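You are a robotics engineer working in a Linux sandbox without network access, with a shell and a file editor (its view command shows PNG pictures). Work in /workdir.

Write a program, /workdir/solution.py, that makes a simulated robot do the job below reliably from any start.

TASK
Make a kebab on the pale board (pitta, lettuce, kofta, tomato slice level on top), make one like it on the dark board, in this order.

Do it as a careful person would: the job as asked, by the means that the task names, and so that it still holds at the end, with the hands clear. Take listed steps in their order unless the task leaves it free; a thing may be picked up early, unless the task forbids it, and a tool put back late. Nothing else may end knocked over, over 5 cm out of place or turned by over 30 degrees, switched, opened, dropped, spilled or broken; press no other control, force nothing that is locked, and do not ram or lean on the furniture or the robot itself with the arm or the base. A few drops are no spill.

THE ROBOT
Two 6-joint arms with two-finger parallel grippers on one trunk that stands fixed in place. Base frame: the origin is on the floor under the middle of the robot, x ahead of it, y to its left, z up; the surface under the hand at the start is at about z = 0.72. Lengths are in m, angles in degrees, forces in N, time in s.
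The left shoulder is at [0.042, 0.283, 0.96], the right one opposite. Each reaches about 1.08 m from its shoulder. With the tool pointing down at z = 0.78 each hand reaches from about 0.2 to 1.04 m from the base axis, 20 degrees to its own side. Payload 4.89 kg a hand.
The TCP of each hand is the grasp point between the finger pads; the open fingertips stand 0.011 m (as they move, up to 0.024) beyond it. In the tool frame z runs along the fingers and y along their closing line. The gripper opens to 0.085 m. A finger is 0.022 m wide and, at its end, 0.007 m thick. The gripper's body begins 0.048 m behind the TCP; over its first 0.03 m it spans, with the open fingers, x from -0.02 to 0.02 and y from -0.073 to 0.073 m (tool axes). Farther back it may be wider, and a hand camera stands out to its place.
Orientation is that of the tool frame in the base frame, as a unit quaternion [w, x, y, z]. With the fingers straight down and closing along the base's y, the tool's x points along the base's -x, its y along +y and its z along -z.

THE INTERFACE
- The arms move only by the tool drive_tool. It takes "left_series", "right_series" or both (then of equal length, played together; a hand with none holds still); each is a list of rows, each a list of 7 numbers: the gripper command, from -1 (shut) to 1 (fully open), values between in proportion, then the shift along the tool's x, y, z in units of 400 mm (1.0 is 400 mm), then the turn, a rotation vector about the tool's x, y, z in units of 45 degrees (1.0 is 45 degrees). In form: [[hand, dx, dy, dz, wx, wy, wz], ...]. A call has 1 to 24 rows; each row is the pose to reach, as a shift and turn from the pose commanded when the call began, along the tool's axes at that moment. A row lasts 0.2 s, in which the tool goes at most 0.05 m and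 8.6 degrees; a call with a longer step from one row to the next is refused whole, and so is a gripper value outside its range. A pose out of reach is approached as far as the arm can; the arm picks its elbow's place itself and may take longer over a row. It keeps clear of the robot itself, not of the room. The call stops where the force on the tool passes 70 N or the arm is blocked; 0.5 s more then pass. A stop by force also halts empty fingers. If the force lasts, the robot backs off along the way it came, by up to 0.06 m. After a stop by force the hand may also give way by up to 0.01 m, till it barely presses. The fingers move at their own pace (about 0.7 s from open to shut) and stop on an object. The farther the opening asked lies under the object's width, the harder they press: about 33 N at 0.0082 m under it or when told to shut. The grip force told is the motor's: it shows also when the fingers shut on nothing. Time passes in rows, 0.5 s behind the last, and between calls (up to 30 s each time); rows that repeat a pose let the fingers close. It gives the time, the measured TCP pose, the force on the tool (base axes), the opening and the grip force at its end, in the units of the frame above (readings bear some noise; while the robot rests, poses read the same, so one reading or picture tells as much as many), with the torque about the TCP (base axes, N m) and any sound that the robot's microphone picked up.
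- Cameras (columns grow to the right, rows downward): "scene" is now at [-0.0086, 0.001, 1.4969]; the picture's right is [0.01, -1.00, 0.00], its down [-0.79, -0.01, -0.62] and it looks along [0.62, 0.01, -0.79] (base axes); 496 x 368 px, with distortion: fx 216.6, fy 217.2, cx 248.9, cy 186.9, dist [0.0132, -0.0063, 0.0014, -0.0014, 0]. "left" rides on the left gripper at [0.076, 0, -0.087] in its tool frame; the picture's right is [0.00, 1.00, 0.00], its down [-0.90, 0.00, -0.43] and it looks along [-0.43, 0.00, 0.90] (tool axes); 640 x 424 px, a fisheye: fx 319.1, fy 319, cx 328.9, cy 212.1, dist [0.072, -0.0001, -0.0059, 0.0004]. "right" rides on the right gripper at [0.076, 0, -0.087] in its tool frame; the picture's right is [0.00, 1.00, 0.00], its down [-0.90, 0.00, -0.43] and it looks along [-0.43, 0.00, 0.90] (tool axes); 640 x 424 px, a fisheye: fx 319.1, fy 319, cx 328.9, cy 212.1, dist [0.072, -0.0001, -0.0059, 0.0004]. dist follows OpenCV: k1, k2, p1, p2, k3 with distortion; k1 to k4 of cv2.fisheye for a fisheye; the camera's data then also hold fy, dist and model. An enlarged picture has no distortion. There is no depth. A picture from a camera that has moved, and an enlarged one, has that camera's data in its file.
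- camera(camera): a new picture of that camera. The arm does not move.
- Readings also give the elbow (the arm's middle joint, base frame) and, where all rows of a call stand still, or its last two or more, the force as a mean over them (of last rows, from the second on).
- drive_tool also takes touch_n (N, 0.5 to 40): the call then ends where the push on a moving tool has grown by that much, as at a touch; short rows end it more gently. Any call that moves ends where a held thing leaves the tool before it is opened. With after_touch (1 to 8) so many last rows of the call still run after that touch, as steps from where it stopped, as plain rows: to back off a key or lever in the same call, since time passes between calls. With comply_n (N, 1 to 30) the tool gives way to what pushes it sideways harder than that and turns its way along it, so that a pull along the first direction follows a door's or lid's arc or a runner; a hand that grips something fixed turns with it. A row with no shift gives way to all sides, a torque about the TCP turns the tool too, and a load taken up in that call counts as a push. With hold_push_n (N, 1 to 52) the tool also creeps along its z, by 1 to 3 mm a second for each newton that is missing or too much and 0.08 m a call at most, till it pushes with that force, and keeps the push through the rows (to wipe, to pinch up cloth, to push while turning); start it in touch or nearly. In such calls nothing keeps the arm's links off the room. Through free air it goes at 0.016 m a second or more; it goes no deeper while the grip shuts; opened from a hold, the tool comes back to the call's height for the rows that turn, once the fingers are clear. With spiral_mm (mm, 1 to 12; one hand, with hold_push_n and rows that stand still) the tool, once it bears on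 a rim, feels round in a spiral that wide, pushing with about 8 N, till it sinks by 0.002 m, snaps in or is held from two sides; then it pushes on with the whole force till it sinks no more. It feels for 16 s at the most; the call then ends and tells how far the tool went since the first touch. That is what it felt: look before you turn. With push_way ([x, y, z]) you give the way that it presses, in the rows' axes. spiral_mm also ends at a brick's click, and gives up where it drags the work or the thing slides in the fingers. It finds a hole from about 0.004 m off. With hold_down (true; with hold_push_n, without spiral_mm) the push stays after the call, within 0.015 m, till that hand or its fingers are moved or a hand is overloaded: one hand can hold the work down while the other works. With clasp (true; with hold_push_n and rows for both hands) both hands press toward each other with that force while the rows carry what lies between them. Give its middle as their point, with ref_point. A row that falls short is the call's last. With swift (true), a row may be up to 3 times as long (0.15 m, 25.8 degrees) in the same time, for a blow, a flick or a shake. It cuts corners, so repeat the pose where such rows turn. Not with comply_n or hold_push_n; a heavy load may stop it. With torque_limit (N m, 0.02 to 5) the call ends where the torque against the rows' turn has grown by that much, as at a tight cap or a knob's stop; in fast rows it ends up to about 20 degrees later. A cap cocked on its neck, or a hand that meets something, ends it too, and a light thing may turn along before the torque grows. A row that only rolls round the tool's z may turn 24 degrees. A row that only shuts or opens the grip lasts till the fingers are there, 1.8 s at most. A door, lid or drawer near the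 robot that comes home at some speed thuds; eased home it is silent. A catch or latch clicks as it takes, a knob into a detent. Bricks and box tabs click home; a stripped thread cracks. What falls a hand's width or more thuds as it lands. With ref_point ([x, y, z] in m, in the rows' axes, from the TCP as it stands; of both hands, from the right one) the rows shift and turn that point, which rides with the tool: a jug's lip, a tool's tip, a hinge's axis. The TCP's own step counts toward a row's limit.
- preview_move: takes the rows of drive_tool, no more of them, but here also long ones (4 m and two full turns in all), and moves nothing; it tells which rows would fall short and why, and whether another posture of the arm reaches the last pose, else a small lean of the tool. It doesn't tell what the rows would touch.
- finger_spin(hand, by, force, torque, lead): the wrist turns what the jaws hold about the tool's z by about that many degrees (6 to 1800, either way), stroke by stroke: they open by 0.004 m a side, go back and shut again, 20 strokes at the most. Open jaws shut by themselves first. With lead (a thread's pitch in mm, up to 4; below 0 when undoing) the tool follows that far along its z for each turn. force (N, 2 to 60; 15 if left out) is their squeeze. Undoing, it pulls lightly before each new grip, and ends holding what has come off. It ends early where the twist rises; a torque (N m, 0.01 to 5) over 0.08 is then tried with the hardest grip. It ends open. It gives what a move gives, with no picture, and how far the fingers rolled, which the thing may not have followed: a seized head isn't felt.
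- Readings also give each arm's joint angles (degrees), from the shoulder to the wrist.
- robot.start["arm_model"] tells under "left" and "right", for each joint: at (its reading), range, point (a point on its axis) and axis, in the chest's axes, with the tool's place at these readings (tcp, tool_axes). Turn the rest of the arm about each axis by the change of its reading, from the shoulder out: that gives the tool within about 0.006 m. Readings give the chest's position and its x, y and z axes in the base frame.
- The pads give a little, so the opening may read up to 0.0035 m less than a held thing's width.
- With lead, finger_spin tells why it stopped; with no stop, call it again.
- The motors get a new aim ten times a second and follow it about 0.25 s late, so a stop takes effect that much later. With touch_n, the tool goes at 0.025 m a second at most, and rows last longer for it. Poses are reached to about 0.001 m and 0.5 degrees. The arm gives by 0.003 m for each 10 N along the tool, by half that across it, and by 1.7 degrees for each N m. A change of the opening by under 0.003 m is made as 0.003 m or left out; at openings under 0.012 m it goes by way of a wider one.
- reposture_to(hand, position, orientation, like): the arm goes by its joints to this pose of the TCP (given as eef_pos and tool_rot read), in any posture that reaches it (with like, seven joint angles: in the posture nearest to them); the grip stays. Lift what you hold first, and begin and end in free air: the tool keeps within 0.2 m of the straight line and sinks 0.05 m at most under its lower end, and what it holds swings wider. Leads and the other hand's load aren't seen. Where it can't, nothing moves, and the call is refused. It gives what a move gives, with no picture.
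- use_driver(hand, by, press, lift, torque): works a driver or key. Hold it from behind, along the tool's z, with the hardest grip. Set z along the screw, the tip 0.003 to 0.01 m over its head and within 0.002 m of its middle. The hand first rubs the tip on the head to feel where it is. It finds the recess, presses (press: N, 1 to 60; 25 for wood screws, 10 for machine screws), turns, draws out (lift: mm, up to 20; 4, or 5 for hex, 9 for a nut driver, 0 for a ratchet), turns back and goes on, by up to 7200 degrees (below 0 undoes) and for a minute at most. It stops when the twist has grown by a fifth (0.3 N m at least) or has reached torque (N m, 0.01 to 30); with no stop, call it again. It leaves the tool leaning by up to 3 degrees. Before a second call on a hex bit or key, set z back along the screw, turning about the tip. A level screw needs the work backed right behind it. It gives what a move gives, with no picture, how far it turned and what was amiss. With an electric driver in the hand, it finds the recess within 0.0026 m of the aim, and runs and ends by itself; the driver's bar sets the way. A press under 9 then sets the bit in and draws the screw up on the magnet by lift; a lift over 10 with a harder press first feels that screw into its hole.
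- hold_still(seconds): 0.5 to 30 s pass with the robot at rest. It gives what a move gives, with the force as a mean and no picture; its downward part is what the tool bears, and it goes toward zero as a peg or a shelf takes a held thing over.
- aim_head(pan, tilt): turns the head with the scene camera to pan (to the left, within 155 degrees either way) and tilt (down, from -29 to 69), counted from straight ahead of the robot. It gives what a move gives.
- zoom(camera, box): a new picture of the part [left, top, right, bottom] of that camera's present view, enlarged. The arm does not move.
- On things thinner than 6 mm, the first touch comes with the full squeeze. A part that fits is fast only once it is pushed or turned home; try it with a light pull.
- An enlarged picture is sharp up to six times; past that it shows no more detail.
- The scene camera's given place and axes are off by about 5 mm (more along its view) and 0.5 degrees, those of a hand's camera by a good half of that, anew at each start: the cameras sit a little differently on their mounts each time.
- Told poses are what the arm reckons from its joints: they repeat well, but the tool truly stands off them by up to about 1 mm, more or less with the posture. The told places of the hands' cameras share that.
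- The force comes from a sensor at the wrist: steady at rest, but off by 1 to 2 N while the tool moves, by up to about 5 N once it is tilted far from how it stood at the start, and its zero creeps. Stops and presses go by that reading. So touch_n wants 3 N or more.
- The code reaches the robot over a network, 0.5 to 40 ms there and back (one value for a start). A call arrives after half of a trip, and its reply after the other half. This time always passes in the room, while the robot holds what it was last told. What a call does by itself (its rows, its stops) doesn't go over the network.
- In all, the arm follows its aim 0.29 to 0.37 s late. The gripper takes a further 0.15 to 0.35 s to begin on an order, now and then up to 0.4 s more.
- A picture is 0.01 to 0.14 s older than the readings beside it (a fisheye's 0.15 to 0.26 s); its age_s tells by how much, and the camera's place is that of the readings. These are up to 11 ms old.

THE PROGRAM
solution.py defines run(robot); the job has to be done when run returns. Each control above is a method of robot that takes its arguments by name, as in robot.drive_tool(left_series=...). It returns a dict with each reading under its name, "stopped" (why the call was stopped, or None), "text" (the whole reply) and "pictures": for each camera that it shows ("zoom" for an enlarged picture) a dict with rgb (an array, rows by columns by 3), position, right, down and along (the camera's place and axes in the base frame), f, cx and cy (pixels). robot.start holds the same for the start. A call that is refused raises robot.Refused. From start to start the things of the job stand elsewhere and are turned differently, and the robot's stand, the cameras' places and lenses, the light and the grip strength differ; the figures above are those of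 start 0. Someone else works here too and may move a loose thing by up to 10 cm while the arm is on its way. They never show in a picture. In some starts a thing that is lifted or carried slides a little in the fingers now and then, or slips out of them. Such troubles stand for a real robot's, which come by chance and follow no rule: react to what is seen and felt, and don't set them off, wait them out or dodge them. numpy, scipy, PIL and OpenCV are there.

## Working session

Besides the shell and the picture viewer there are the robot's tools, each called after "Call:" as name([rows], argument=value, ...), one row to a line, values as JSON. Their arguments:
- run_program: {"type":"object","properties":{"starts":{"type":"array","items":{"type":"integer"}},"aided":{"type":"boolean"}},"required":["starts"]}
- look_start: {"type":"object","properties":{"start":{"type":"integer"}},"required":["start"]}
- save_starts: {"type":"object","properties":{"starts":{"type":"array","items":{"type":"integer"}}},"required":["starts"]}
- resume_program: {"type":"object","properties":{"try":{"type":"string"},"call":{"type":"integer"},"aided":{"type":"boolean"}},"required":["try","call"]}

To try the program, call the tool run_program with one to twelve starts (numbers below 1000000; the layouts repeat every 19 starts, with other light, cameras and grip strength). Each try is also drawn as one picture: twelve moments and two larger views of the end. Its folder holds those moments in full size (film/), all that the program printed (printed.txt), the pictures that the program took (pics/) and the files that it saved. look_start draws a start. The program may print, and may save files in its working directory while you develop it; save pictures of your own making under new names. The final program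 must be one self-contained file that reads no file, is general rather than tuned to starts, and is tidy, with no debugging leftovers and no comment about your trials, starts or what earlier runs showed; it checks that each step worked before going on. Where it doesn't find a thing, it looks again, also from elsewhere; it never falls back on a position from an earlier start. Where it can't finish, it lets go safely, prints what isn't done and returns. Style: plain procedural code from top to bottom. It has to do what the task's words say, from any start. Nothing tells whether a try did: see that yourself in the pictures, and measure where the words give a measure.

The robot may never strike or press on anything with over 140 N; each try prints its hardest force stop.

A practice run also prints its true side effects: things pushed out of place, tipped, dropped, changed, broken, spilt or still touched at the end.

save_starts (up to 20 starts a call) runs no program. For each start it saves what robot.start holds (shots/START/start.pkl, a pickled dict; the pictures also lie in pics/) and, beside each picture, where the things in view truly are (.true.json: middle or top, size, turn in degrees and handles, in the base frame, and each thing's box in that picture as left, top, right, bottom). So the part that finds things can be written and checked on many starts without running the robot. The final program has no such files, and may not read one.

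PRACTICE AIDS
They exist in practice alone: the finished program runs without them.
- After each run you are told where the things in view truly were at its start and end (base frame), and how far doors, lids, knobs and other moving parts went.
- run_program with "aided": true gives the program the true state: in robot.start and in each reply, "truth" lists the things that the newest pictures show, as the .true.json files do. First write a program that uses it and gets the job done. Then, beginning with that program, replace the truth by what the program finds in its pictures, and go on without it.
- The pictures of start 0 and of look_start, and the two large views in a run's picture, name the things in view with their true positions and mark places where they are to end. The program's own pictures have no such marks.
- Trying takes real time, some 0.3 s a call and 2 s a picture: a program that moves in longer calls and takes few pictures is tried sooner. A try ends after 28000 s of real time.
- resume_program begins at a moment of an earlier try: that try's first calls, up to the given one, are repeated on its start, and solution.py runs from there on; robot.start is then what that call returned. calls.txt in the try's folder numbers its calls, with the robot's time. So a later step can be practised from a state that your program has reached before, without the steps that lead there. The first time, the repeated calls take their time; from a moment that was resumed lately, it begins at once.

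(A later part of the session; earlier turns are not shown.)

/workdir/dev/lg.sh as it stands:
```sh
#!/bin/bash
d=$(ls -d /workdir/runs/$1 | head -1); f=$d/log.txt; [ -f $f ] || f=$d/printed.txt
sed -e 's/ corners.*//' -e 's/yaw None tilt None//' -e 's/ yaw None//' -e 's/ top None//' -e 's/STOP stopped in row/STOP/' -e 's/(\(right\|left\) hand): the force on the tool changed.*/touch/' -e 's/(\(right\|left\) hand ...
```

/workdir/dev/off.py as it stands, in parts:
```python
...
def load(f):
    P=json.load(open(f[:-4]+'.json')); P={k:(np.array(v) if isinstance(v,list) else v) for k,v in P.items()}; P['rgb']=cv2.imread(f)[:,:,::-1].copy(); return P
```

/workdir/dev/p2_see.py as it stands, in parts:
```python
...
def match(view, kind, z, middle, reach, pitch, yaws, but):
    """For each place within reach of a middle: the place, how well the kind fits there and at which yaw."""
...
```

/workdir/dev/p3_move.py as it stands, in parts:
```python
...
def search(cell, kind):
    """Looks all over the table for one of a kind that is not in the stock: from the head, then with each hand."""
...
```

Call:
run_program(starts=[14,15,16,17,18,4,5,6,7,9,10,13], aided=true)

```text
start 14: the program ran to its end; ended at 190 s after 165 calls; force stops 0; side effects: warm pitta is still touched; picture: runs/020_start14/film.png
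truly, at the start (base frame, m): warm pitta middle [0.64, 0.43, 0.751]; warm pitta middle [0.827, 0.376, 0.751]; cos lettuce leaf middle [0.717, -0.347, 0.732], turned -105.0 degrees; cos lettuce leaf middle [0.812, -0.373, 0.732], turned -105.0 degrees; lamb kofta middle [0.568, -0.311, 0.734]; lamb kofta middle [0.636, -0.332, 0.733]; tomato slice middle [0.792, 0.169, 0.729]; tomato slice middle [0.811, 0.096, 0.729]; pale board middle [0.584, 0.162, 0.729], turned 75.0 degrees; dark board middle [0.525, -0.071, 0.729], turned 11.0 degrees; slatted trivet middle [0.64, 0.429, 0.734], turned -92.0 degrees; white fillings tray middle [0.694, -0.343, 0.726], turned -105.0 degrees; slatted trivet middle [0.827, 0.377, 0.734], turned -93.0 degrees; white tomato dish middle [0.801, 0.133, 0.724], turned -76.0 degrees
truly, at the end (base frame, m): warm pitta middle [0.453, 0.607, 0.933]; warm pitta middle [0.827, 0.376, 0.751]; cos lettuce leaf middle [0.717, -0.347, 0.732], turned -105.0 degrees; cos lettuce leaf middle [0.812, -0.373, 0.732], turned -105.0 degrees; lamb kofta middle [0.568, -0.311, 0.734]; lamb kofta middle [0.636, -0.332, 0.733]; tomato slice middle [0.792, 0.169, 0.729]; tomato slice middle [0.811, 0.096, 0.729]; pale board middle [0.584, 0.162, 0.729], turned 75.0 degrees; dark board middle [0.525, -0.071, 0.729], turned 11.0 degrees; slatted trivet middle [0.64, 0.429, 0.734], turned -92.0 degrees; white fillings tray middle [0.694, -0.343, 0.726], turned -105.0 degrees
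Not done: the kebab on the pale board lacks its pitta and all that comes after it.

start 15: the program ran to its end; ended at 292 s after 178 calls; force stops 0; side effects: none; picture: runs/020_start15/film.png
truly, at the start (base frame, m): warm pitta middle [0.62, 0.332, 0.751]; warm pitta middle [0.793, 0.301, 0.751]; cos lettuce leaf middle [0.666, -0.4, 0.732], turned -87.0 degrees; cos lettuce leaf middle [0.764, -0.395, 0.732], turned -87.0 degrees; lamb kofta middle [0.513, -0.412, 0.734]; lamb kofta middle [0.584, -0.411, 0.733]; tomato slice middle [0.831, -0.101, 0.729]; tomato slice middle [0.864, -0.169, 0.729]; pale board middle [0.56, 0.09, 0.729], turned 16.0 degrees; dark board middle [0.625, -0.13, 0.729], turned -92.0 degrees; slatted trivet middle [0.62, 0.331, 0.734], turned -80.0 degrees; slatted trivet middle [0.794, 0.302, 0.734], turned -105.0 degrees; white fillings tray middle [0.643, -0.403, 0.726], turned -87.0 degrees
truly, at the end (base frame, m): warm pitta middle [0.532, 0.081, 0.742]; warm pitta middle [0.793, 0.301, 0.751]; cos lettuce leaf middle [0.666, -0.4, 0.732], turned -87.0 degrees; cos lettuce leaf middle [0.764, -0.395, 0.732], turned -87.0 degrees; lamb kofta middle [0.513, -0.412, 0.734]; lamb kofta middle [0.584, -0.411, 0.733]; tomato slice middle [0.831, -0.101, 0.729]; tomato slice middle [0.864, -0.169, 0.729]; pale board middle [0.561, 0.09, 0.729], turned 16.0 degrees; dark board middle [0.625, -0.13, 0.729], turned -92.0 degrees; white fillings tray middle [0.643, -0.403, 0.726], turned -87.0 degrees; slatted trivet middle [0.62, 0.331, 0.734], turned -80.0 degrees
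Not done: the kebab on the pale board lacks its pitta and all that comes after it.

start 16: the program ran to its end; ended at 304 s after 227 calls; force stops 0; side effects: warm pitta is still touched; picture: runs/020_start16/film.png
truly, at the start (base frame, m): warm pitta middle [0.59, 0.415, 0.751]; warm pitta middle [0.798, 0.289, 0.751]; cos lettuce leaf middle [0.652, -0.303, 0.732], turned -86.0 degrees; cos lettuce leaf middle [0.75, -0.296, 0.732], turned -86.0 degrees; lamb kofta middle [0.499, -0.317, 0.734]; lamb kofta middle [0.571, -0.315, 0.733]; tomato slice middle [0.813, 0.083, 0.729]; tomato slice middle [0.794, 0.01, 0.729]; pale board middle [0.587, 0.173, 0.729], turned 92.0 degrees; dark board middle [0.55, -0.064, 0.729], turned -86.0 degrees; slatted trivet middle [0.59, 0.414, 0.734], turned -67.0 degrees; white fillings tray middle [0.629, -0.306, 0.726], turned -86.0 degrees; slatted trivet middle [0.798, 0.29, 0.734], turned -70.0 degrees; white tomato dish middle [0.803, 0.047, 0.724], turned -104.0 degrees
truly, at the end (base frame, m): warm pitta middle [0.585, 0.172, 0.741]; warm pitta middle [0.464, 0.504, 0.951]; cos lettuce leaf middle [0.64, -0.32, 0.732], turned -91.0 degrees; cos lettuce leaf middle [0.584, 0.17, 0.75], turned -89.0 degrees; lamb kofta middle [0.5, -0.317, 0.734]; lamb kofta middle [0.584, 0.165, 0.756]; tomato slice middle [0.813, 0.083, 0.729]; tomato slice middle [0.585, 0.169, 0.77]; pale board middle [0.587, 0.173, 0.729], turned 92.0 degrees; dark board middle [0.559, -0.068, 0.729], turned -89.0 degrees; slatted trivet middle [0.59, 0.414, 0.734], turned -67.0 degrees; white fillings tray middle [0.63, -0.306, 0.726], turned -86.0 degrees
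Not done: the kebab on the dark board lacks its pitta and all that comes after it.

start 17: the program ran to its end; ended at 245 s after 160 calls; force stops 0; side effects: none; picture: runs/020_start17/film.png
truly, at the start (base frame, m): warm pitta middle [0.568, 0.327, 0.751]; warm pitta middle [0.81, 0.268, 0.751]; cos lettuce leaf middle [0.717, -0.449, 0.732], turned -97.0 degrees; cos lettuce leaf middle [0.815, -0.461, 0.732], turned -97.0 degrees; lamb kofta middle [0.564, -0.433, 0.734]; lamb kofta middle [0.635, -0.444, 0.733]; tomato slice middle [0.831, -0.029, 0.729]; tomato slice middle [0.875, -0.092, 0.729]; pale board middle [0.599, 0.062, 0.729], turned 8.0 degrees; dark board middle [0.559, -0.156, 0.729], turned 84.0 degrees; white fillings tray middle [0.694, -0.447, 0.726], turned -97.0 degrees; slatted trivet middle [0.568, 0.326, 0.734], turned -103.0 degrees; slatted trivet middle [0.81, 0.268, 0.734], turned -124.0 degrees
truly, at the end (base frame, m): warm pitta middle [0.603, 0.062, 0.741]; warm pitta middle [0.561, -0.16, 0.741]; cos lettuce leaf middle [0.603, 0.063, 0.75], turned -170.0 degrees; cos lettuce leaf middle [0.561, -0.159, 0.75], turned -102.0 degrees; lamb kofta middle [0.559, -0.16, 0.756]; lamb kofta middle [0.599, 0.062, 0.756]; tomato slice middle [0.601, 0.061, 0.77]; tomato slice middle [0.558, -0.161, 0.77]; pale board middle [0.599, 0.062, 0.729], turned 8.0 degrees; dark board middle [0.559, -0.156, 0.729], turned 84.0 degrees; slatted trivet middle [0.568, 0.326, 0.734], turned -103.0 degrees; white fillings tray middle [0.694, -0.447, 0.726], turned -97.0 degrees
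Both kebabs are made.

start 18: the program ran to its end; ended at 231 s after 160 calls; force stops 0; side effects: none; picture: runs/020_start18/film.png
truly, at the start (base frame, m): warm pitta middle [0.475, 0.263, 0.751]; warm pitta middle [0.791, 0.201, 0.751]; cos lettuce leaf middle [0.576, -0.473, 0.732], turned -87.0 degrees; cos lettuce leaf middle [0.674, -0.468, 0.732], turned -87.0 degrees; lamb kofta middle [0.422, -0.483, 0.734]; lamb kofta middle [0.494, -0.482, 0.733]; tomato slice middle [0.749, 0.018, 0.729]; tomato slice middle [0.751, -0.058, 0.729]; pale board middle [0.534, 0.03, 0.729], turned -37.0 degrees; dark board middle [0.496, -0.221, 0.729], turned 29.0 degrees; white tomato dish middle [0.75, -0.02, 0.724], turned -89.0 degrees; white fillings tray middle [0.553, -0.475, 0.726], turned -87.0 degrees; slatted trivet middle [0.791, 0.201, 0.734], turned -93.0 degrees; slatted trivet middle [0.475, 0.263, 0.734], turned -97.0 degrees
truly, at the end (base frame, m): warm pitta middle [0.539, 0.034, 0.741]; warm pitta middle [0.499, -0.22, 0.741]; cos lettuce leaf middle [0.498, -0.221, 0.75], turned 28.0 degrees; cos lettuce leaf middle [0.536, 0.023, 0.75], turned -40.0 degrees; lamb kofta middle [0.498, -0.221, 0.756]; lamb kofta middle [0.54, 0.02, 0.756]; tomato slice middle [0.497, -0.224, 0.77]; tomato slice middle [0.534, 0.024, 0.77]; pale board middle [0.534, 0.03, 0.729], turned -37.0 degrees; dark board middle [0.496, -0.221, 0.729], turned 29.0 degrees; white fillings tray middle [0.553, -0.475, 0.726], turned -87.0 degrees; slatted trivet middle [0.475, 0.263, 0.734], turned -97.0 degrees
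Both kebabs are made.

start 4: the program ran to its end; ended at 258 s after 188 calls; force stops 0; side effects: none; picture: runs/020_start4/film.png
truly, at the start (base frame, m): warm pitta middle [0.583, 0.417, 0.751]; warm pitta middle [0.894, 0.389, 0.751]; cos lettuce leaf middle [0.871, -0.24, 0.732], turned -106.0 degrees; cos lettuce leaf middle [0.965, -0.268, 0.732], turned -106.0 degrees; lamb kofta middle [0.722, -0.201, 0.734]; lamb kofta middle [0.79, -0.223, 0.733]; tomato slice middle [0.863, 0.1, 0.729]; tomato slice middle [0.863, 0.024, 0.729]; pale board middle [0.616, 0.194, 0.729], turned 171.0 degrees; dark board middle [0.478, -0.022, 0.729], turned 8.0 degrees; slatted trivet middle [0.582, 0.416, 0.734], turned -121.0 degrees; white fillings tray middle [0.848, -0.236, 0.726], turned -106.0 degrees; slatted trivet middle [0.894, 0.389, 0.734], turned -123.0 degrees; white tomato dish middle [0.863, 0.062, 0.724], turned -90.0 degrees
truly, at the end (base frame, m): warm pitta middle [0.615, 0.192, 0.741]; warm pitta middle [0.47, -0.022, 0.741]; cos lettuce leaf middle [0.624, 0.197, 0.75], turned 171.0 degrees; cos lettuce leaf middle [0.463, -0.023, 0.75], turned -168.0 degrees; lamb kofta middle [0.461, -0.021, 0.756]; lamb kofta middle [0.62, 0.198, 0.756]; tomato slice middle [0.46, -0.02, 0.77]; tomato slice middle [0.622, 0.199, 0.77]; pale board middle [0.616, 0.194, 0.729], turned 171.0 degrees; dark board middle [0.478, -0.022, 0.729], turned 8.0 degrees; slatted trivet middle [0.582, 0.416, 0.734], turned -121.0 degrees
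Both kebabs are made.

start 5: the program ran to its end; ended at 284 s after 184 calls; force stops 0; side effects: none; picture: runs/020_start5/film.png
truly, at the start (base frame, m): warm pitta middle [0.676, 0.364, 0.751]; warm pitta middle [0.861, 0.327, 0.751]; cos lettuce leaf middle [0.702, -0.382, 0.732], turned -89.0 degrees; cos lettuce leaf middle [0.801, -0.381, 0.732], turned -89.0 degrees; lamb kofta middle [0.549, -0.386, 0.734]; lamb kofta middle [0.62, -0.388, 0.733]; tomato slice middle [0.913, 0.127, 0.729]; tomato slice middle [0.872, 0.062, 0.729]; pale board middle [0.635, 0.163, 0.729], turned 2.0 degrees; dark board middle [0.605, -0.088, 0.729], turned -40.0 degrees; slatted trivet middle [0.676, 0.364, 0.734], turned -97.0 degrees; white fillings tray middle [0.679, -0.384, 0.726], turned -89.0 degrees; slatted trivet middle [0.861, 0.327, 0.734], turned -66.0 degrees; white tomato dish middle [0.893, 0.094, 0.724], turned -122.0 degrees
truly, at the end (base frame, m): warm pitta middle [0.632, 0.163, 0.741]; warm pitta middle [0.605, -0.091, 0.741]; cos lettuce leaf middle [0.627, 0.163, 0.75], turned -173.0 degrees; cos lettuce leaf middle [0.608, -0.093, 0.75], turned -40.0 degrees; lamb kofta middle [0.609, -0.096, 0.756]; lamb kofta middle [0.622, 0.163, 0.756]; tomato slice middle [0.608, -0.094, 0.77]; tomato slice middle [0.623, 0.164, 0.77]; pale board middle [0.635, 0.163, 0.729], turned 2.0 degrees; dark board middle [0.605, -0.088, 0.729], turned -40.0 degrees; slatted trivet middle [0.676, 0.364, 0.734], turned -97.0 degrees; white fillings tray middle [0.679, -0.384, 0.726], turned -89.0 degrees
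Both kebabs are made.

start 6: the program ran to its end; ended at 278 s after 182 calls; force stops 0; side effects: none; picture: runs/020_start6/film.png
truly, at the start (base frame, m): warm pitta middle [0.507, 0.411, 0.751]; warm pitta middle [0.786, 0.324, 0.751]; cos lettuce leaf middle [0.648, -0.342, 0.732], turned -102.0 degrees; cos lettuce leaf middle [0.745, -0.363, 0.732], turned -102.0 degrees; lamb kofta middle [0.498, -0.312, 0.734]; lamb kofta middle [0.567, -0.33, 0.733]; tomato slice middle [0.776, 0.097, 0.729]; tomato slice middle [0.768, 0.022, 0.729]; pale board middle [0.548, 0.179, 0.729], turned -107.0 degrees; dark board middle [0.589, -0.074, 0.729], turned -97.0 degrees; white fillings tray middle [0.625, -0.339, 0.726], turned -102.0 degrees; white tomato dish middle [0.772, 0.059, 0.724], turned -96.0 degrees; slatted trivet middle [0.507, 0.41, 0.734], turned -91.0 degrees; slatted trivet middle [0.786, 0.324, 0.734], turned -66.0 degrees
truly, at the end (base frame, m): warm pitta middle [0.549, 0.181, 0.741]; warm pitta middle [0.587, -0.076, 0.741]; cos lettuce leaf middle [0.545, 0.178, 0.75], turned -105.0 degrees; cos lettuce leaf middle [0.585, -0.076, 0.75], turned -99.0 degrees; lamb kofta middle [0.584, -0.079, 0.756]; lamb kofta middle [0.545, 0.174, 0.756]; tomato slice middle [0.548, 0.177, 0.77]; tomato slice middle [0.583, -0.08, 0.77]; pale board middle [0.548, 0.179, 0.729], turned -107.0 degrees; dark board middle [0.589, -0.074, 0.729], turned -97.0 degrees; slatted trivet middle [0.507, 0.41, 0.734], turned -91.0 degrees; white fillings tray middle [0.625, -0.339, 0.726], turned -102.0 degrees
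Both kebabs are made.

start 7: the program ran to its end; ended at 274 s after 176 calls; force stops 0; side effects: none; picture: runs/020_start7/film.png
truly, at the start (base frame, m): warm pitta middle [0.573, 0.475, 0.751]; warm pitta middle [0.762, 0.42, 0.751]; cos lettuce leaf middle [0.714, -0.296, 0.732], turned -92.0 degrees; cos lettuce leaf middle [0.813, -0.299, 0.732], turned -92.0 degrees; lamb kofta middle [0.56, -0.294, 0.734]; lamb kofta middle [0.632, -0.299, 0.733]; tomato slice middle [0.779, 0.096, 0.729]; tomato slice middle [0.792, 0.021, 0.729]; pale board middle [0.475, 0.214, 0.729], turned -125.0 degrees; dark board middle [0.517, -0.028, 0.729], turned 169.0 degrees; white fillings tray middle [0.691, -0.297, 0.726], turned -92.0 degrees; slatted trivet middle [0.573, 0.474, 0.734], turned -90.0 degrees; slatted trivet middle [0.762, 0.421, 0.734], turned -61.0 degrees
truly, at the end (base frame, m): warm pitta middle [0.477, 0.218, 0.741]; warm pitta middle [0.513, -0.033, 0.741]; cos lettuce leaf middle [0.479, 0.22, 0.75], turned -124.0 degrees; cos lettuce leaf middle [0.518, -0.036, 0.75], turned 164.0 degrees; lamb kofta middle [0.477, 0.217, 0.756]; lamb kofta middle [0.52, -0.037, 0.756]; tomato slice middle [0.512, -0.034, 0.77]; tomato slice middle [0.474, 0.215, 0.77]; pale board middle [0.475, 0.214, 0.729], turned -125.0 degrees; dark board middle [0.517, -0.028, 0.729], turned 169.0 degrees; slatted trivet middle [0.573, 0.474, 0.734], turned -90.0 degrees; slatted trivet middle [0.762, 0.421, 0.734], turned -61.0 degrees
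Both kebabs are made.

start 9: the program ran to its end; ended at 293 s after 187 calls; force stops 0; side effects: none; picture: runs/020_start9/film.png
truly, at the start (base frame, m): warm pitta middle [0.446, 0.241, 0.751]; warm pitta middle [0.7, 0.195, 0.751]; cos lettuce leaf middle [0.558, -0.493, 0.732], turned -73.0 degrees; cos lettuce leaf middle [0.653, -0.464, 0.732], turned -73.0 degrees; lamb kofta middle [0.412, -0.541, 0.734]; lamb kofta middle [0.481, -0.522, 0.733]; tomato slice middle [0.75, -0.041, 0.729]; tomato slice middle [0.744, -0.116, 0.729]; pale board middle [0.387, -0.019, 0.729], turned 98.0 degrees; dark board middle [0.566, -0.202, 0.729], turned -86.0 degrees; slatted trivet middle [0.7, 0.196, 0.734], turned -74.0 degrees; white fillings tray middle [0.537, -0.501, 0.726], turned -73.0 degrees; white tomato dish middle [0.747, -0.078, 0.724], turned -94.0 degrees; slatted trivet middle [0.446, 0.24, 0.734], turned -85.0 degrees
truly, at the end (base frame, m): warm pitta middle [0.446, 0.241, 0.751]; warm pitta middle [0.407, -0.079, 0.744]; cos lettuce leaf middle [0.558, -0.493, 0.732], turned -73.0 degrees; cos lettuce leaf middle [0.653, -0.464, 0.732], turned -73.0 degrees; lamb kofta middle [0.412, -0.541, 0.734]; lamb kofta middle [0.481, -0.522, 0.733]; tomato slice middle [0.75, -0.041, 0.729]; tomato slice middle [0.744, -0.116, 0.729]; pale board middle [0.387, -0.02, 0.729], turned 98.0 degrees; dark board middle [0.566, -0.202, 0.729], turned -86.0 degrees; white fillings tray middle [0.537, -0.501, 0.726], turned -73.0 degrees; slatted trivet middle [0.446, 0.24, 0.734], turned -85.0 degrees
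Not done: the kebab on the pale board lacks its pitta and all that comes after it.

start 10: the program ran to its end; ended at 242 s after 166 calls; force stops 0; side effects: none; picture: runs/020_start10/film.png
truly, at the start (base frame, m): warm pitta middle [0.615, 0.415, 0.751]; warm pitta middle [0.794, 0.447, 0.751]; cos lettuce leaf middle [0.768, -0.316, 0.732], turned -87.0 degrees; cos lettuce leaf middle [0.867, -0.311, 0.732], turned -87.0 degrees; lamb kofta middle [0.615, -0.327, 0.734]; lamb kofta middle [0.686, -0.326, 0.733]; tomato slice middle [0.837, -0.002, 0.729]; tomato slice middle [0.873, -0.069, 0.729]; pale board middle [0.596, 0.194, 0.729], turned 122.0 degrees; dark board middle [0.592, -0.071, 0.729], turned 163.0 degrees; slatted trivet middle [0.614, 0.415, 0.734], turned -116.0 degrees; slatted trivet middle [0.794, 0.447, 0.734], turned -78.0 degrees; white fillings tray middle [0.745, -0.319, 0.726], turned -87.0 degrees; white tomato dish middle [0.855, -0.036, 0.724], turned -61.0 degrees
truly, at the end (base frame, m): warm pitta middle [0.6, 0.188, 0.741]; warm pitta middle [0.595, -0.068, 0.741]; cos lettuce leaf middle [0.596, 0.187, 0.75], turned -56.0 degrees; cos lettuce leaf middle [0.597, -0.069, 0.75], turned -17.0 degrees; lamb kofta middle [0.598, -0.071, 0.756]; lamb kofta middle [0.597, 0.184, 0.756]; tomato slice middle [0.596, -0.071, 0.77]; tomato slice middle [0.591, 0.185, 0.77]; pale board middle [0.596, 0.194, 0.729], turned 122.0 degrees; dark board middle [0.592, -0.071, 0.729], turned 163.0 degrees; slatted trivet middle [0.614, 0.415, 0.734], turned -116.0 degrees
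Both kebabs are made.

start 13: the program ran to its end; ended at 399 s after 256 calls; force stops 0; side effects: none; picture: runs/020_start13/film.png
truly, at the start (base frame, m): warm pitta middle [0.46, 0.426, 0.751]; warm pitta middle [0.752, 0.332, 0.751]; cos lettuce leaf middle [0.565, -0.298, 0.732], turned -89.0 degrees; cos lettuce leaf middle [0.663, -0.296, 0.732], turned -89.0 degrees; lamb kofta middle [0.411, -0.303, 0.734]; lamb kofta middle [0.482, -0.304, 0.733]; tomato slice middle [0.739, 0.0, 0.729]; tomato slice middle [0.766, -0.071, 0.729]; pale board middle [0.535, 0.196, 0.729], turned -134.0 degrees; dark board middle [0.568, -0.061, 0.729], turned -92.0 degrees; slatted trivet middle [0.459, 0.425, 0.734], turned -60.0 degrees; white fillings tray middle [0.541, -0.3, 0.726], turned -89.0 degrees; slatted trivet middle [0.752, 0.332, 0.734], turned -121.0 degrees; white tomato dish middle [0.753, -0.035, 0.724], turned -70.0 degrees
truly, at the end (base frame, m): warm pitta middle [0.538, 0.196, 0.741]; warm pitta middle [0.42, 0.402, 0.741]; cos lettuce leaf middle [0.533, 0.196, 0.75], turned -132.0 degrees; cos lettuce leaf middle [0.663, -0.296, 0.732], turned -89.0 degrees; lamb kofta middle [0.411, -0.303, 0.734]; lamb kofta middle [0.53, 0.191, 0.756]; tomato slice middle [0.529, 0.19, 0.77]; tomato slice middle [0.761, -0.064, 0.729]; pale board middle [0.535, 0.196, 0.729], turned -134.0 degrees; dark board middle [0.568, -0.061, 0.729], turned -92.0 degrees; slatted trivet middle [0.459, 0.425, 0.734], turned -60.0 degrees; white fillings tray middle [0.541, -0.3, 0.726], turned -89.0 degrees
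Not done: the kebab on the dark board lacks its pitta and all that comes after it.
```

```bash
cd /workdir/dev; python sm.py '020_*'
```

```text
020_start4 24.3N | 4.6N | 5.2N | 4.3N | 24.0N | miss#131 miss#137 9.7N | 4.7N | 3.8N | t=258.2
020_start5 3.8N | 4.7N | 4.4N | 3.4N | 3.8N | miss#107 miss#113 4.5N LOST#122 carryfail#122 4.9N LOST#132 carryfail#132 5.7N | 4.6N | 3.3N | t=283.5
020_start6 14.1N | 5.6N | 4.3N | 2.9N LOST#68 carryfail#68 3.3N | 3.4N | miss#117 miss#123 LOST#135 2.5N slid | 4.8N | 4.0N | t=278.1
020_start7 16.2N | 5.0N | 5.3N | 5.2N | 15.8N | miss#105 miss#111 LOST#119 4.6N LOST#124 carryfail#124 LOST#133 3.2N | 3.5N | 3.8N | t=273.9
020_start9 18.7N 19.2N(pinch) heap#43 19.2N(pinch) heap#59 nogrip#65 miss#65 heap#66 19.0N(pinch) heap#82 19.3N(pinch) heap#98 LOST#103 nogrip#104 miss#104 heap#105 18.8N(pinch) heap#121 5.0N(pinch) heap#137 19.0N(pinch) heap#153 19.8N(pinch) heap#169 8.3N(pinch) heap#185 | Not done: the kebab on the pale board lacks its pitta and al t=293.3
020_start10 34.2N | 5.6N | 5.2N | 4.3N | 33.6N | miss#102 5.0N | 6.2N | 4.6N LOST#146 carryfail#146 4.9N | t=242.2
020_start13 33.3N | 5.1N | 4.8N | 3.8N | 33.1N gone#105 search heap#110 30.9N(pinch) LOST#116 liftfail#116 heap#120 31.2N(pinch) LOST#126 liftfail#126 heap#128 33.0N(pinch) LOST#139 heap#140 35.9N(pinch) heap#158 34.3N(pinch) heap#174 32.7N(pinch) heap#192 34.1N(pinch) heap#210 33.0N(pinch) gone#234 search0 | Not done: the kebab on the dark board lacks its pitta and al t=399.0
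020_start14 25.9N heap#25 11.7N(pinch) gone#49 search gone#60 search gone#67 search gone#80 search gone#93 search gone#104 search gone#111 search gone#124 search gone#137 search gone#150 search gone#163 | Not done: the kebab on the pale board lacks its pitta and al t=190.2
020_start15 28.9N heap#29 12.7N(pinch) heap#45 30.0N(pinch) heap#61 28.5N(pinch) gone#85 search heap#98 25.7N(pinch) LOST#104 liftfail#104 heap#105 26.1N(pinch) LOST#111 liftfail#111 heap#112 11.1N(pinch) LOST#118 liftfail#118 heap#119 29.0N(pinch) heap#135 nogrip#142 miss#142 heap#143 15.0N(pinch) heap#160 27.7N(pinch) heap#176 | Not done: the kebab on the pale board lacks its pitta and al t=292.2
020_start16 4.7N | miss#33 miss#39 5.6N LOST#48 carryfail#48 4.5N LOST#58 carryfail#58 6.0N | 4.2N | 4.0N | 5.4N 2.8N(pinch) LOST#142 heap#145 nogrip#151 miss#151 gone#154 search heap#163 nogrip#169 miss#169 heap#170 LOST#175 20.9N(pinch) LOST#176 liftfail#176 gone#181 search gone#188 search gone#195 search gone#202 search gone#209 search gone#216 search gone#225 | Not done: the kebab on the dark board lacks its pitta and al t=304.1
020_start17 5.2N | 4.6N | 4.9N | 3.7N | 5.5N | miss#105 miss#111 4.7N | 5.3N | 4.6N | t=244.7
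020_start18 19.0N | miss#33 miss#39 9.9N | 4.6N | 3.9N | 18.2N | 8.8N | 4.8N | 3.7N | t=231.1
```

```bash
cd /workdir/dev; sed -i 's/| grep -v "camera/| sed -e "s\/ F \\[[^]]*\\]\/\/" | grep -v "plan_drape\\|squeeze:\\|camera/' lg.sh; cat lg.sh | tail -1 | cut -c400-; for s in 14 15 9; do echo == $s; ./lg.sh 020_start$s | sed -n '/find_overhang/,/inspect/p' | head -32| cut -c1-130; done
```

```text
*/ /g' $f | sed -e "s/ F \[[^]]*\]//" | grep -v "plan_drape\|squeeze:\|camera\|^\.\.\.\.\|choose_hand\|lies_right: False" | cut -c1-170
== 14
 find_overhang: {rim: array([0.6475, 0.5166]), z: (0.743), azimuth: (268.0), slant: 0, radius: (0.089), lean: (-40.0)}
 #10 t=12.7 l x8 p [0.6479, 0.5207, 0.7892] w 0.0525 gf 0.0 
 #11 t=15.7 l x12 p [0.647, 0.4983, 0.759] w 0.0525 gf 0.0 
 #12 t=17.1 l x1 p [0.6469, 0.507, 0.7637] w 0.0344 gf 0.0 
 #13 t=18.4 l x1 p [0.6472, 0.5148, 0.7694] w 0.0163 gf 0.2 
 #14 t=20.0 l x1 p [0.6472, 0.5148, 0.7696] w 0.0003 gf 25.9 
 scoop_pitta: True
 #15 t=23.8 l x16 p [0.6436, 0.4093, 0.9793] w 0.0003 gf 26.0 
 TRUTH t=23.8 warm pitta [0.64, 0.399, 0.86] top 0.966
 lift_pitta: True
 #17 t=26.0 l x8 p [0.58, 0.1604, 0.9786] w 0.0003 gf 26.0 
 TRUTH t=26.0 warm pitta [0.571, 0.138, 0.861] top 0.966
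 follow_stack: True pale board [0.581 0.157] yaw 75 z 0.7200 fit 0.62 | err [-3. -5.] tz 0.729 yaw 75.0
 TRUTH t=None warm pitta [0.577, 0.151, 0.86] top 0.966
 #20 t=28.2 l x6 p [0.5633, 0.0904, 0.974] w 0.0003 gf 26.2 
 TRUTH t=28.2 warm pitta [0.556, 0.061, 0.865] top 0.966
 #21 t=33.0 l x21 p [0.6052, 0.2464, 0.7624] w 0.0003 gf 26.1 
 TRUTH t=33.0 warm pitta [0.581, 0.166, 0.742] top 0.759
 #22 t=34.3 l x1 p [0.6032, 0.2377, 0.7693] w 0.0221 gf 0.1 
 #23 t=35.7 l x4 p [0.6115, 0.2724, 0.7751] w 0.0221 gf 0.1 
 TRUTH t=35.7 warm pitta [0.587, 0.187, 0.744] top 0.764
 #24 t=36.9 l x3 p [0.6118, 0.2724, 0.8553] w 0.0221 gf 0.4 
 TRUTH t=36.9 warm pitta [0.594, 0.214, 0.772] top 0.84
 #25 t=38.7 l x6 p [0.6098, 0.1493, 0.8892] w 0.0848 gf 0.0 
 TRUTH t=38.7 warm pitta [0.603, 0.179, 0.796] top 0.887
 spot: HEAP [0.6107 0.1712] area 0.0044
 inspect: HEAP [0.6107 0.1712] area 0.0044
== 15
 find_overhang: {rim: array([0.6045, 0.4162]), z: (0.745), azimuth: (281.0), slant: 0, radius: (0.089), lean: (-40.0)}
 #10 t=13.5 l x8 p [0.6036, 0.4197, 0.7917] w 0.0525 gf 0.0 
 #11 t=16.6 l x12 p [0.6073, 0.3982, 0.761] w 0.0525 gf 0.0 
 #12 t=18.1 l x1 p [0.6063, 0.407, 0.7657] w 0.0343 gf 0.0 
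 #13 t=19.7 l x1 p [0.6043, 0.4141, 0.7694] w 0.0164 gf 0.1 
 #14 t=21.3 l x1 p [0.6043, 0.4141, 0.7696] w 0.0005 gf 28.9 
 scoop_pitta: True
 #15 t=25.2 l x16 p [0.625, 0.3107, 0.9794] w 0.0005 gf 29.0 
 TRUTH t=25.2 warm pitta [0.623, 0.3, 0.859] top 0.967
 lift_pitta: True
 #17 t=28.3 l x12 p [0.569, 0.0818, 0.9786] w 0.0005 gf 29.3 
 TRUTH t=28.3 warm pitta [0.56, 0.078, 0.857] top 0.966
 TRUTH t=28.3 white tomato dish [0.848, -0.135, 0.724] yaw -64.0 tilt 0
 follow_stack: True pale board [0.559 0.089] yaw 16 z 0.7200 fit 0.71 | err [-1. -1.] tz 0.729 yaw 16.0
 TRUTH t=None warm pitta [0.564, 0.092, 0.858] top 0.966
 #20 t=30.6 l x6 p [0.4927, 0.0694, 0.9737] w 0.0005 gf 28.8 
 TRUTH t=30.6 warm pitta [0.472, 0.074, 0.862] top 0.964
 #21 t=35.5 l x21 p [0.6479, 0.1149, 0.7624] w 0.0005 gf 28.7 
 TRUTH t=35.5 warm pitta [0.563, 0.096, 0.742] top 0.753
 #22 t=37.0 l x1 p [0.6398, 0.1126, 0.7691] w 0.0221 gf 0.0 
 #23 t=38.5 l x4 p [0.6743, 0.1221, 0.7752] w 0.0221 gf 0.0 
 TRUTH t=38.5 warm pitta [0.59, 0.102, 0.744] top 0.765
 #24 t=39.8 l x3 p [0.674, 0.1222, 0.8554] w 0.0221 gf 0.7 
 TRUTH t=39.8 warm pitta [0.618, 0.106, 0.773] top 0.843
 #25 t=41.7 l x6 p [0.5678, 0.0604, 0.8893] w 0.0848 gf 0.1 
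 TRUTH t=41.7 warm pitta [0.59, 0.076, 0.799] top 0.89
 spot: HEAP [0.6111 0.0448] area 0.0117
 #27 t=45.8 l x16 p [0.6337, 0.0642, 0.8905] w 0.0848 gf 0.0 
 TRUTH t=45.8 warm pitta [0.619, 0.09, 0.744] top 0.757
 spot: HEAP [0.5919 0.0893] area 0.0104
 #29 t=48.0 l x6 p [0.5967, 0.1188, 0.8908] w 0.0848 gf 0.0 
 spot: HEAP [0.6042 0.0894] area 0.0090
== 9
 find_overhang: {rim: array([0.6748, 0.2794]), z: (0.747), azimuth: (286.0), slant: 0, radius: (0.088), lean: (-40.0)}
 #10 t=14.0 l x8 p [0.6739, 0.2835, 0.7935] w 0.0525 gf 0.1 
 #11 t=17.1 l x12 p [0.6798, 0.2622, 0.763] w 0.0525 gf 0.1 
 #12 t=18.6 l x1 p [0.6768, 0.2703, 0.7672] w 0.0345 gf 0.1 
 #13 t=20.0 l x1 p [0.6751, 0.2775, 0.7695] w 0.0165 gf 0.0 
 #14 t=21.7 l x1 p [0.6752, 0.2774, 0.7696] w 0.0012 gf 18.7 
 scoop_pitta: True
 #15 t=25.6 l x16 p [0.7039, 0.1763, 0.9795] w 0.0012 gf 19.3 
 TRUTH t=25.6 warm pitta [0.704, 0.168, 0.859] top 0.972
 lift_pitta: True
 #17 t=28.4 l x11 p [0.3817, -0.0152, 0.979] w 0.0015 gf 19.6 
 TRUTH t=28.4 warm pitta [0.374, -0.026, 0.859] top 0.971
 follow_stack: True pale board [ 0.383 -0.021] yaw 98 z 0.7200 fit 0.65 | err [-4. -2.] tz 0.729 yaw 98.0
 TRUTH t=None warm pitta [0.385, -0.024, 0.859] top 0.971
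 #20 t=30.7 l x6 p [0.3926, -0.0884, 0.9739] w 0.0024 gf 20.4 
 TRUTH t=30.7 warm pitta [0.402, -0.112, 0.859] top 0.968
 #21 t=35.6 l x21 p [0.3699, 0.07, 0.763] w 0.0024 gf 20.2 
 TRUTH t=35.6 warm pitta [0.386, -0.019, 0.742] top 0.757
 #22 t=37.1 l x1 p [0.371, 0.0606, 0.7694] w 0.0219 gf 0.0 
 #23 t=38.5 l x4 p [0.3662, 0.0968, 0.7752] w 0.0219 gf 0.0 
 TRUTH t=38.5 warm pitta [0.384, 0.004, 0.743] top 0.764
 #24 t=39.8 l x3 p [0.366, 0.0967, 0.8556] w 0.0219 gf 0.1 
 TRUTH t=39.8 warm pitta [0.384, 0.018, 0.741] top 0.748
 #25 t=41.7 l x6 p [0.4126, -0.0171, 0.8894] w 0.0852 gf 0.1 
 spot: pitta [0.3831 0.0156] yaw 98 z 0.7380 fit 0.66 | err [-0.9 -2.4] tz 0.741
 #27 t=43.0 l x2 p [0.4127, 0.0202, 0.8888] w 0.0852 gf 0.0 
 spot: pitta [0.3827 0.0165] yaw 98 z 0.7380 fit 0.67 | err [-1.3 -1.5] tz 0.741
 inspect: pitta [0.3827 0.0165] yaw 98 z 0.7380 fit 0.67 | err [-1.3 -1.5] tz 0.741
```

```bash
cd /workdir/dev; ls ../runs/020_start14/view* | sed 's/.*view//' | tr '\n' ' '; ls ../runs/020_start15/view* | sed 's/.*view//' | tr '\n' ' '; cat > vr.py <<'E'
import pickle,cv2,sys,numpy as np
cols=int(sys.argv[1]); W=1560//cols; ims=[]
for n in sys.argv[2:]:
    if not n.isdigit(): d=n; continue
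    im=cv2.imdecode(pickle.load(open(f'/workdir/runs/{d}/view{int(n):03d}.pkl','rb'))['png'],1)[...,::-1]
    im=cv2.resize(im,(W,W*424//640),interpolation=cv2.INTER_AREA).copy(); cv2.putText(im,d+' '+n,(3,14),0,.5,(0,255,255),1); ims.append(im)
while len(ims)%cols: ims.append(ims[0]*0)
cv2.imwrite('/tmp/a.png',np.vstack([np.hstack(ims[i:i+cols]) for i in range(0,len(ims),cols)]))
E
python vr.py 3 020_start14 18 26 020_start15 18 26 020_start9 18 020_start10 18
```

```text
004.pkl 006.pkl 008.pkl 018.pkl 026.pkl 034.pkl 042.pkl 044.pkl 046.pkl 048.pkl 050.pkl 053.pkl 055.pkl 057.pkl 059.pkl 061.pkl 064.pkl 066.pkl 068.pkl 071.pkl 073.pkl 075.pkl 077.pkl 079.pkl 081.pkl 084.pkl 086.pkl 088.pkl 090.pkl 092.pkl 094.pkl 097.pkl 099.pkl 101.pkl 103.pkl 105.pkl 108.pkl 110.pkl 112.pkl 115.pkl 117.pkl 119.pkl 121.pkl 123.pkl 125.pkl 128.pkl 130.pkl 132.pkl 134.pkl 136.pkl 138.pkl 141.pkl 143.pkl 145.pkl 147.pkl 149.pkl 151.pkl 154.pkl 156.pkl 158.pkl 160.pkl 162.pkl 164.pkl 004.pkl 006.pkl 008.pkl 018.pkl 026.pkl 028.pkl 030.pkl 038.pkl 046.pkl 054.pkl 062.pkl 070.pkl 078.pkl 080.pkl 082.pkl 084.pkl 086.pkl 089.pkl 091.pkl 093.pkl 095.pkl 097.pkl 099.pkl 106.pkl 113.pkl 120.pkl 128.pkl 136.pkl 144.pkl 153.pkl 161.pkl 169.pkl 177.pkl 
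```

View /tmp/a.png

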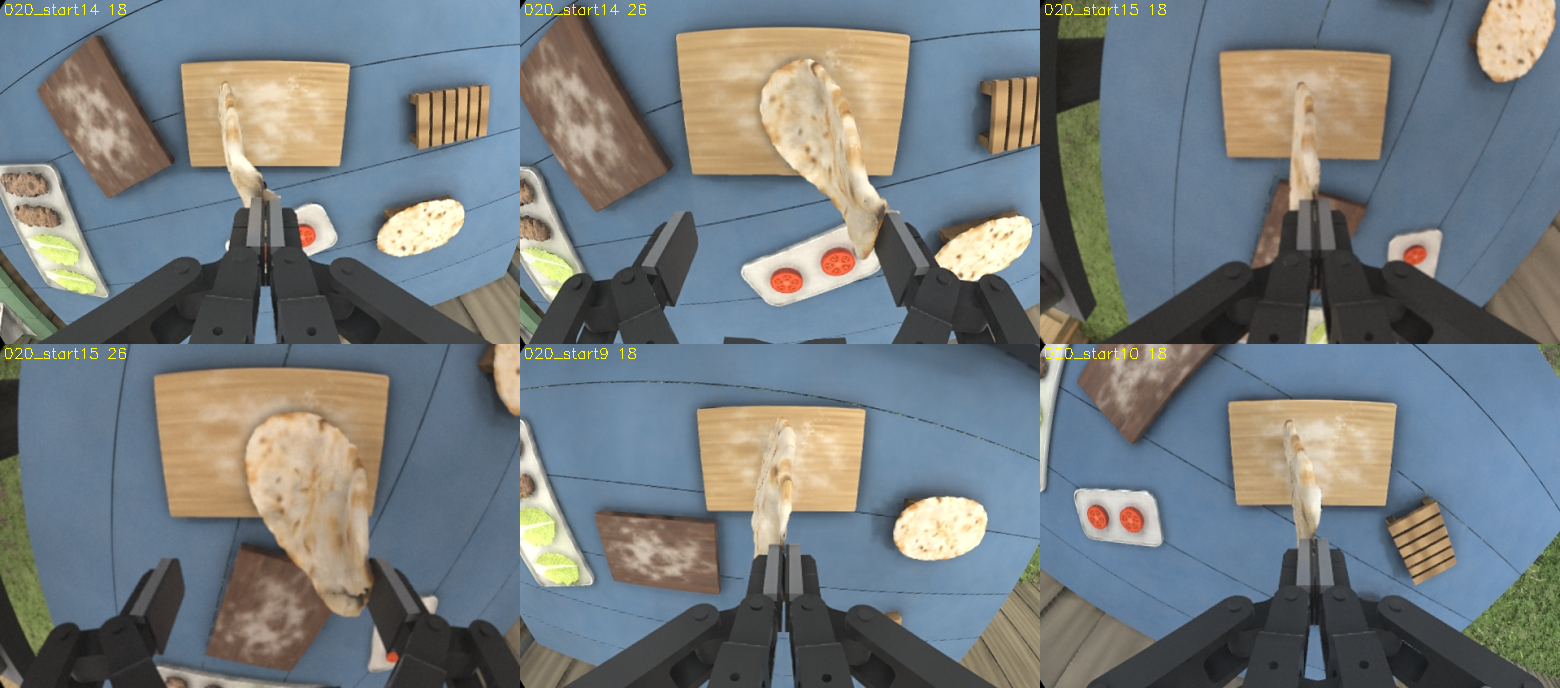

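```bash
cd /workdir/dev; cat > /tmp/z.py <<'E'
import pickle,cv2,glob,re,numpy as np
ims=[]
for d in sorted(glob.glob('/workdir/runs/020_start*')):
    L=open(d+'/log.txt').read().split('\n'); arm=False
    for i,l in enumerate(L):
        if l.startswith(' scoop_pitta: True'): arm=True
        m=re.match(r'\s+#(\d+) t=\S+ camera',l)
        if arm and m:
            arm=False
            im=cv2.imdecode(pickle.load(open(f'{d}/view{int(m[1]):03d}.pkl','rb'))['png'],1)[...,::-1][170:340,280:380]
            im=cv2.resize(im,None,fx=1.55,fy=1.55,interpolation=cv2.INTER_CUBIC); 
            n=0; hooked=''
            for k in L[i:i+16]:
                if 'TRUTH' in k and 'pitta' in k: n+=1; last=k
            top=float(re.search(r'top ([\d.]+)',last)[1])
            cv2.putText(im,f"{d.split('start')[1]} {top}",(3,14),0,.5,(0,0,255),1); ims.append(im)
while len(ims)%10: ims.append(ims[0]*0)
cv2.imwrite('/tmp/a.png',np.vstack([np.hstack(ims[i:i+10]) for i in range(0,len(ims),10)]))
E
python /tmp/z.py; for s in 13 16; do ./lg.sh 020_start$s | awk '/find_overhang/{n++} n==2' | head -24 | grep -v "follow\|scoop\|lift_" | cut -c1-100; done
```

```text
 find_overhang: {rim: array([0.7944, 0.4078]), z: (0.749), azimuth: (239.0), slant: 0, radius: (0.08
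 #82 t=124.2 l x8 p [0.7962, 0.4106, 0.7951] w 0.0524 gf 0.1 
 #83 t=127.3 l x12 p [0.7846, 0.3918, 0.7654] w 0.0524 gf 0.0 
 #84 t=128.9 l x1 p [0.7892, 0.3991, 0.7694] w 0.0344 gf 0.1 
 #85 t=130.5 l x1 p [0.7931, 0.4059, 0.7698] w 0.0164 gf 0.0 
 #86 t=132.2 l x1 p [0.7931, 0.4057, 0.7699] w 0.0003 gf 33.1 
 #87 t=136.1 l x16 p [0.7393, 0.3157, 0.9795] w 0.0003 gf 34.0 
 TRUTH t=136.1 warm pitta [0.732, 0.307, 0.862] top 0.975
 #89 t=139.2 l x12 p [0.5702, -0.062, 0.9804] w 0.0003 gf 33.9 
 TRUTH t=139.2 warm pitta [0.566, -0.077, 0.862] top 0.976
 TRUTH t=None warm pitta [0.568, -0.073, 0.861] top 0.976
 TRUTH t=None warm pitta [0.576, -0.059, 0.863] top 0.976
 #92 t=141.3 l x6 p [0.5628, -0.1299, 0.9754] w 0.0003 gf 33.7 
 TRUTH t=141.3 warm pitta [0.558, -0.162, 0.87] top 0.972
 #93 t=146.2 l x21 p [0.5686, 0.0273, 0.7637] w 0.0003 gf 33.8 
 TRUTH t=146.2 warm pitta [0.564, -0.058, 0.743] top 0.76
 #94 t=147.8 l x1 p [0.5675, 0.0194, 0.7705] w 0.022 gf 0.0 
 #95 t=149.3 l x4 p [0.5692, 0.0548, 0.7762] w 0.022 gf 0.2 
 TRUTH t=149.3 warm pitta [0.567, -0.037, 0.744] top 0.765
 #96 t=150.6 l x3 p [0.5688, 0.0548, 0.8557] w 0.022 gf 0.2 
 TRUTH t=150.6 warm pitta [0.571, -0.005, 0.772] top 0.844
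 find_overhang: {rim: array([0.7664, 0.3698]), z: (0.742), azimuth: (291.0), slant: 0, radius: (0.09
 #116 t=164.5 l x8 p [0.7643, 0.3736, 0.7871] w 0.0522 gf 0.0 
 #117 t=167.5 l x12 p [0.7727, 0.3531, 0.7572] w 0.0522 gf 0.1 
 #118 t=168.9 l x1 p [0.7697, 0.3611, 0.7617] w 0.034 gf 0.1 
 #119 t=170.3 l x1 p [0.7668, 0.3683, 0.7676] w 0.0159 gf 0.0 
 #120 t=175.9 l x1 p [0.7668, 0.3682, 0.7677] w 0.0019 gf 5.4 
 #121 t=179.7 l x16 p [0.8044, 0.2689, 0.9772] w 0.0015 gf 5.0 
 TRUTH t=179.7 warm pitta [0.803, 0.272, 0.855] top 0.966
 #123 t=182.7 l x12 p [0.551, -0.057, 0.9765] w 0.0015 gf 5.4 
 TRUTH t=182.7 warm pitta [0.546, -0.071, 0.855] top 0.965
 TRUTH t=None warm pitta [0.558, -0.055, 0.852] top 0.965
 #126 t=184.7 l x6 p [0.55, -0.1362, 0.9705] w 0.0015 gf 5.2 
 TRUTH t=184.7 warm pitta [0.546, -0.164, 0.854] top 0.962
 #127 t=189.4 l x21 p [0.5392, 0.0261, 0.7621] w 0.0015 gf 5.3 
 TRUTH t=189.4 warm pitta [0.544, -0.055, 0.742] top 0.754
 #128 t=190.8 l x1 p [0.5392, 0.0177, 0.7685] w 0.0218 gf 0.1 
 #129 t=192.2 l x4 p [0.5362, 0.0536, 0.7741] w 0.0218 gf 0.1 
 TRUTH t=192.2 warm pitta [0.544, -0.05, 0.742] top 0.756
 #130 t=193.4 l x3 p [0.5367, 0.0537, 0.8546] w 0.0218 gf 0.2 
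 TRUTH t=193.4 warm pitta [0.549, -0.029, 0.741] top 0.745
 #131 t=195.2 l x6 p [0.5749, -0.0643, 0.8886] w 0.0851 gf 0.1 
```

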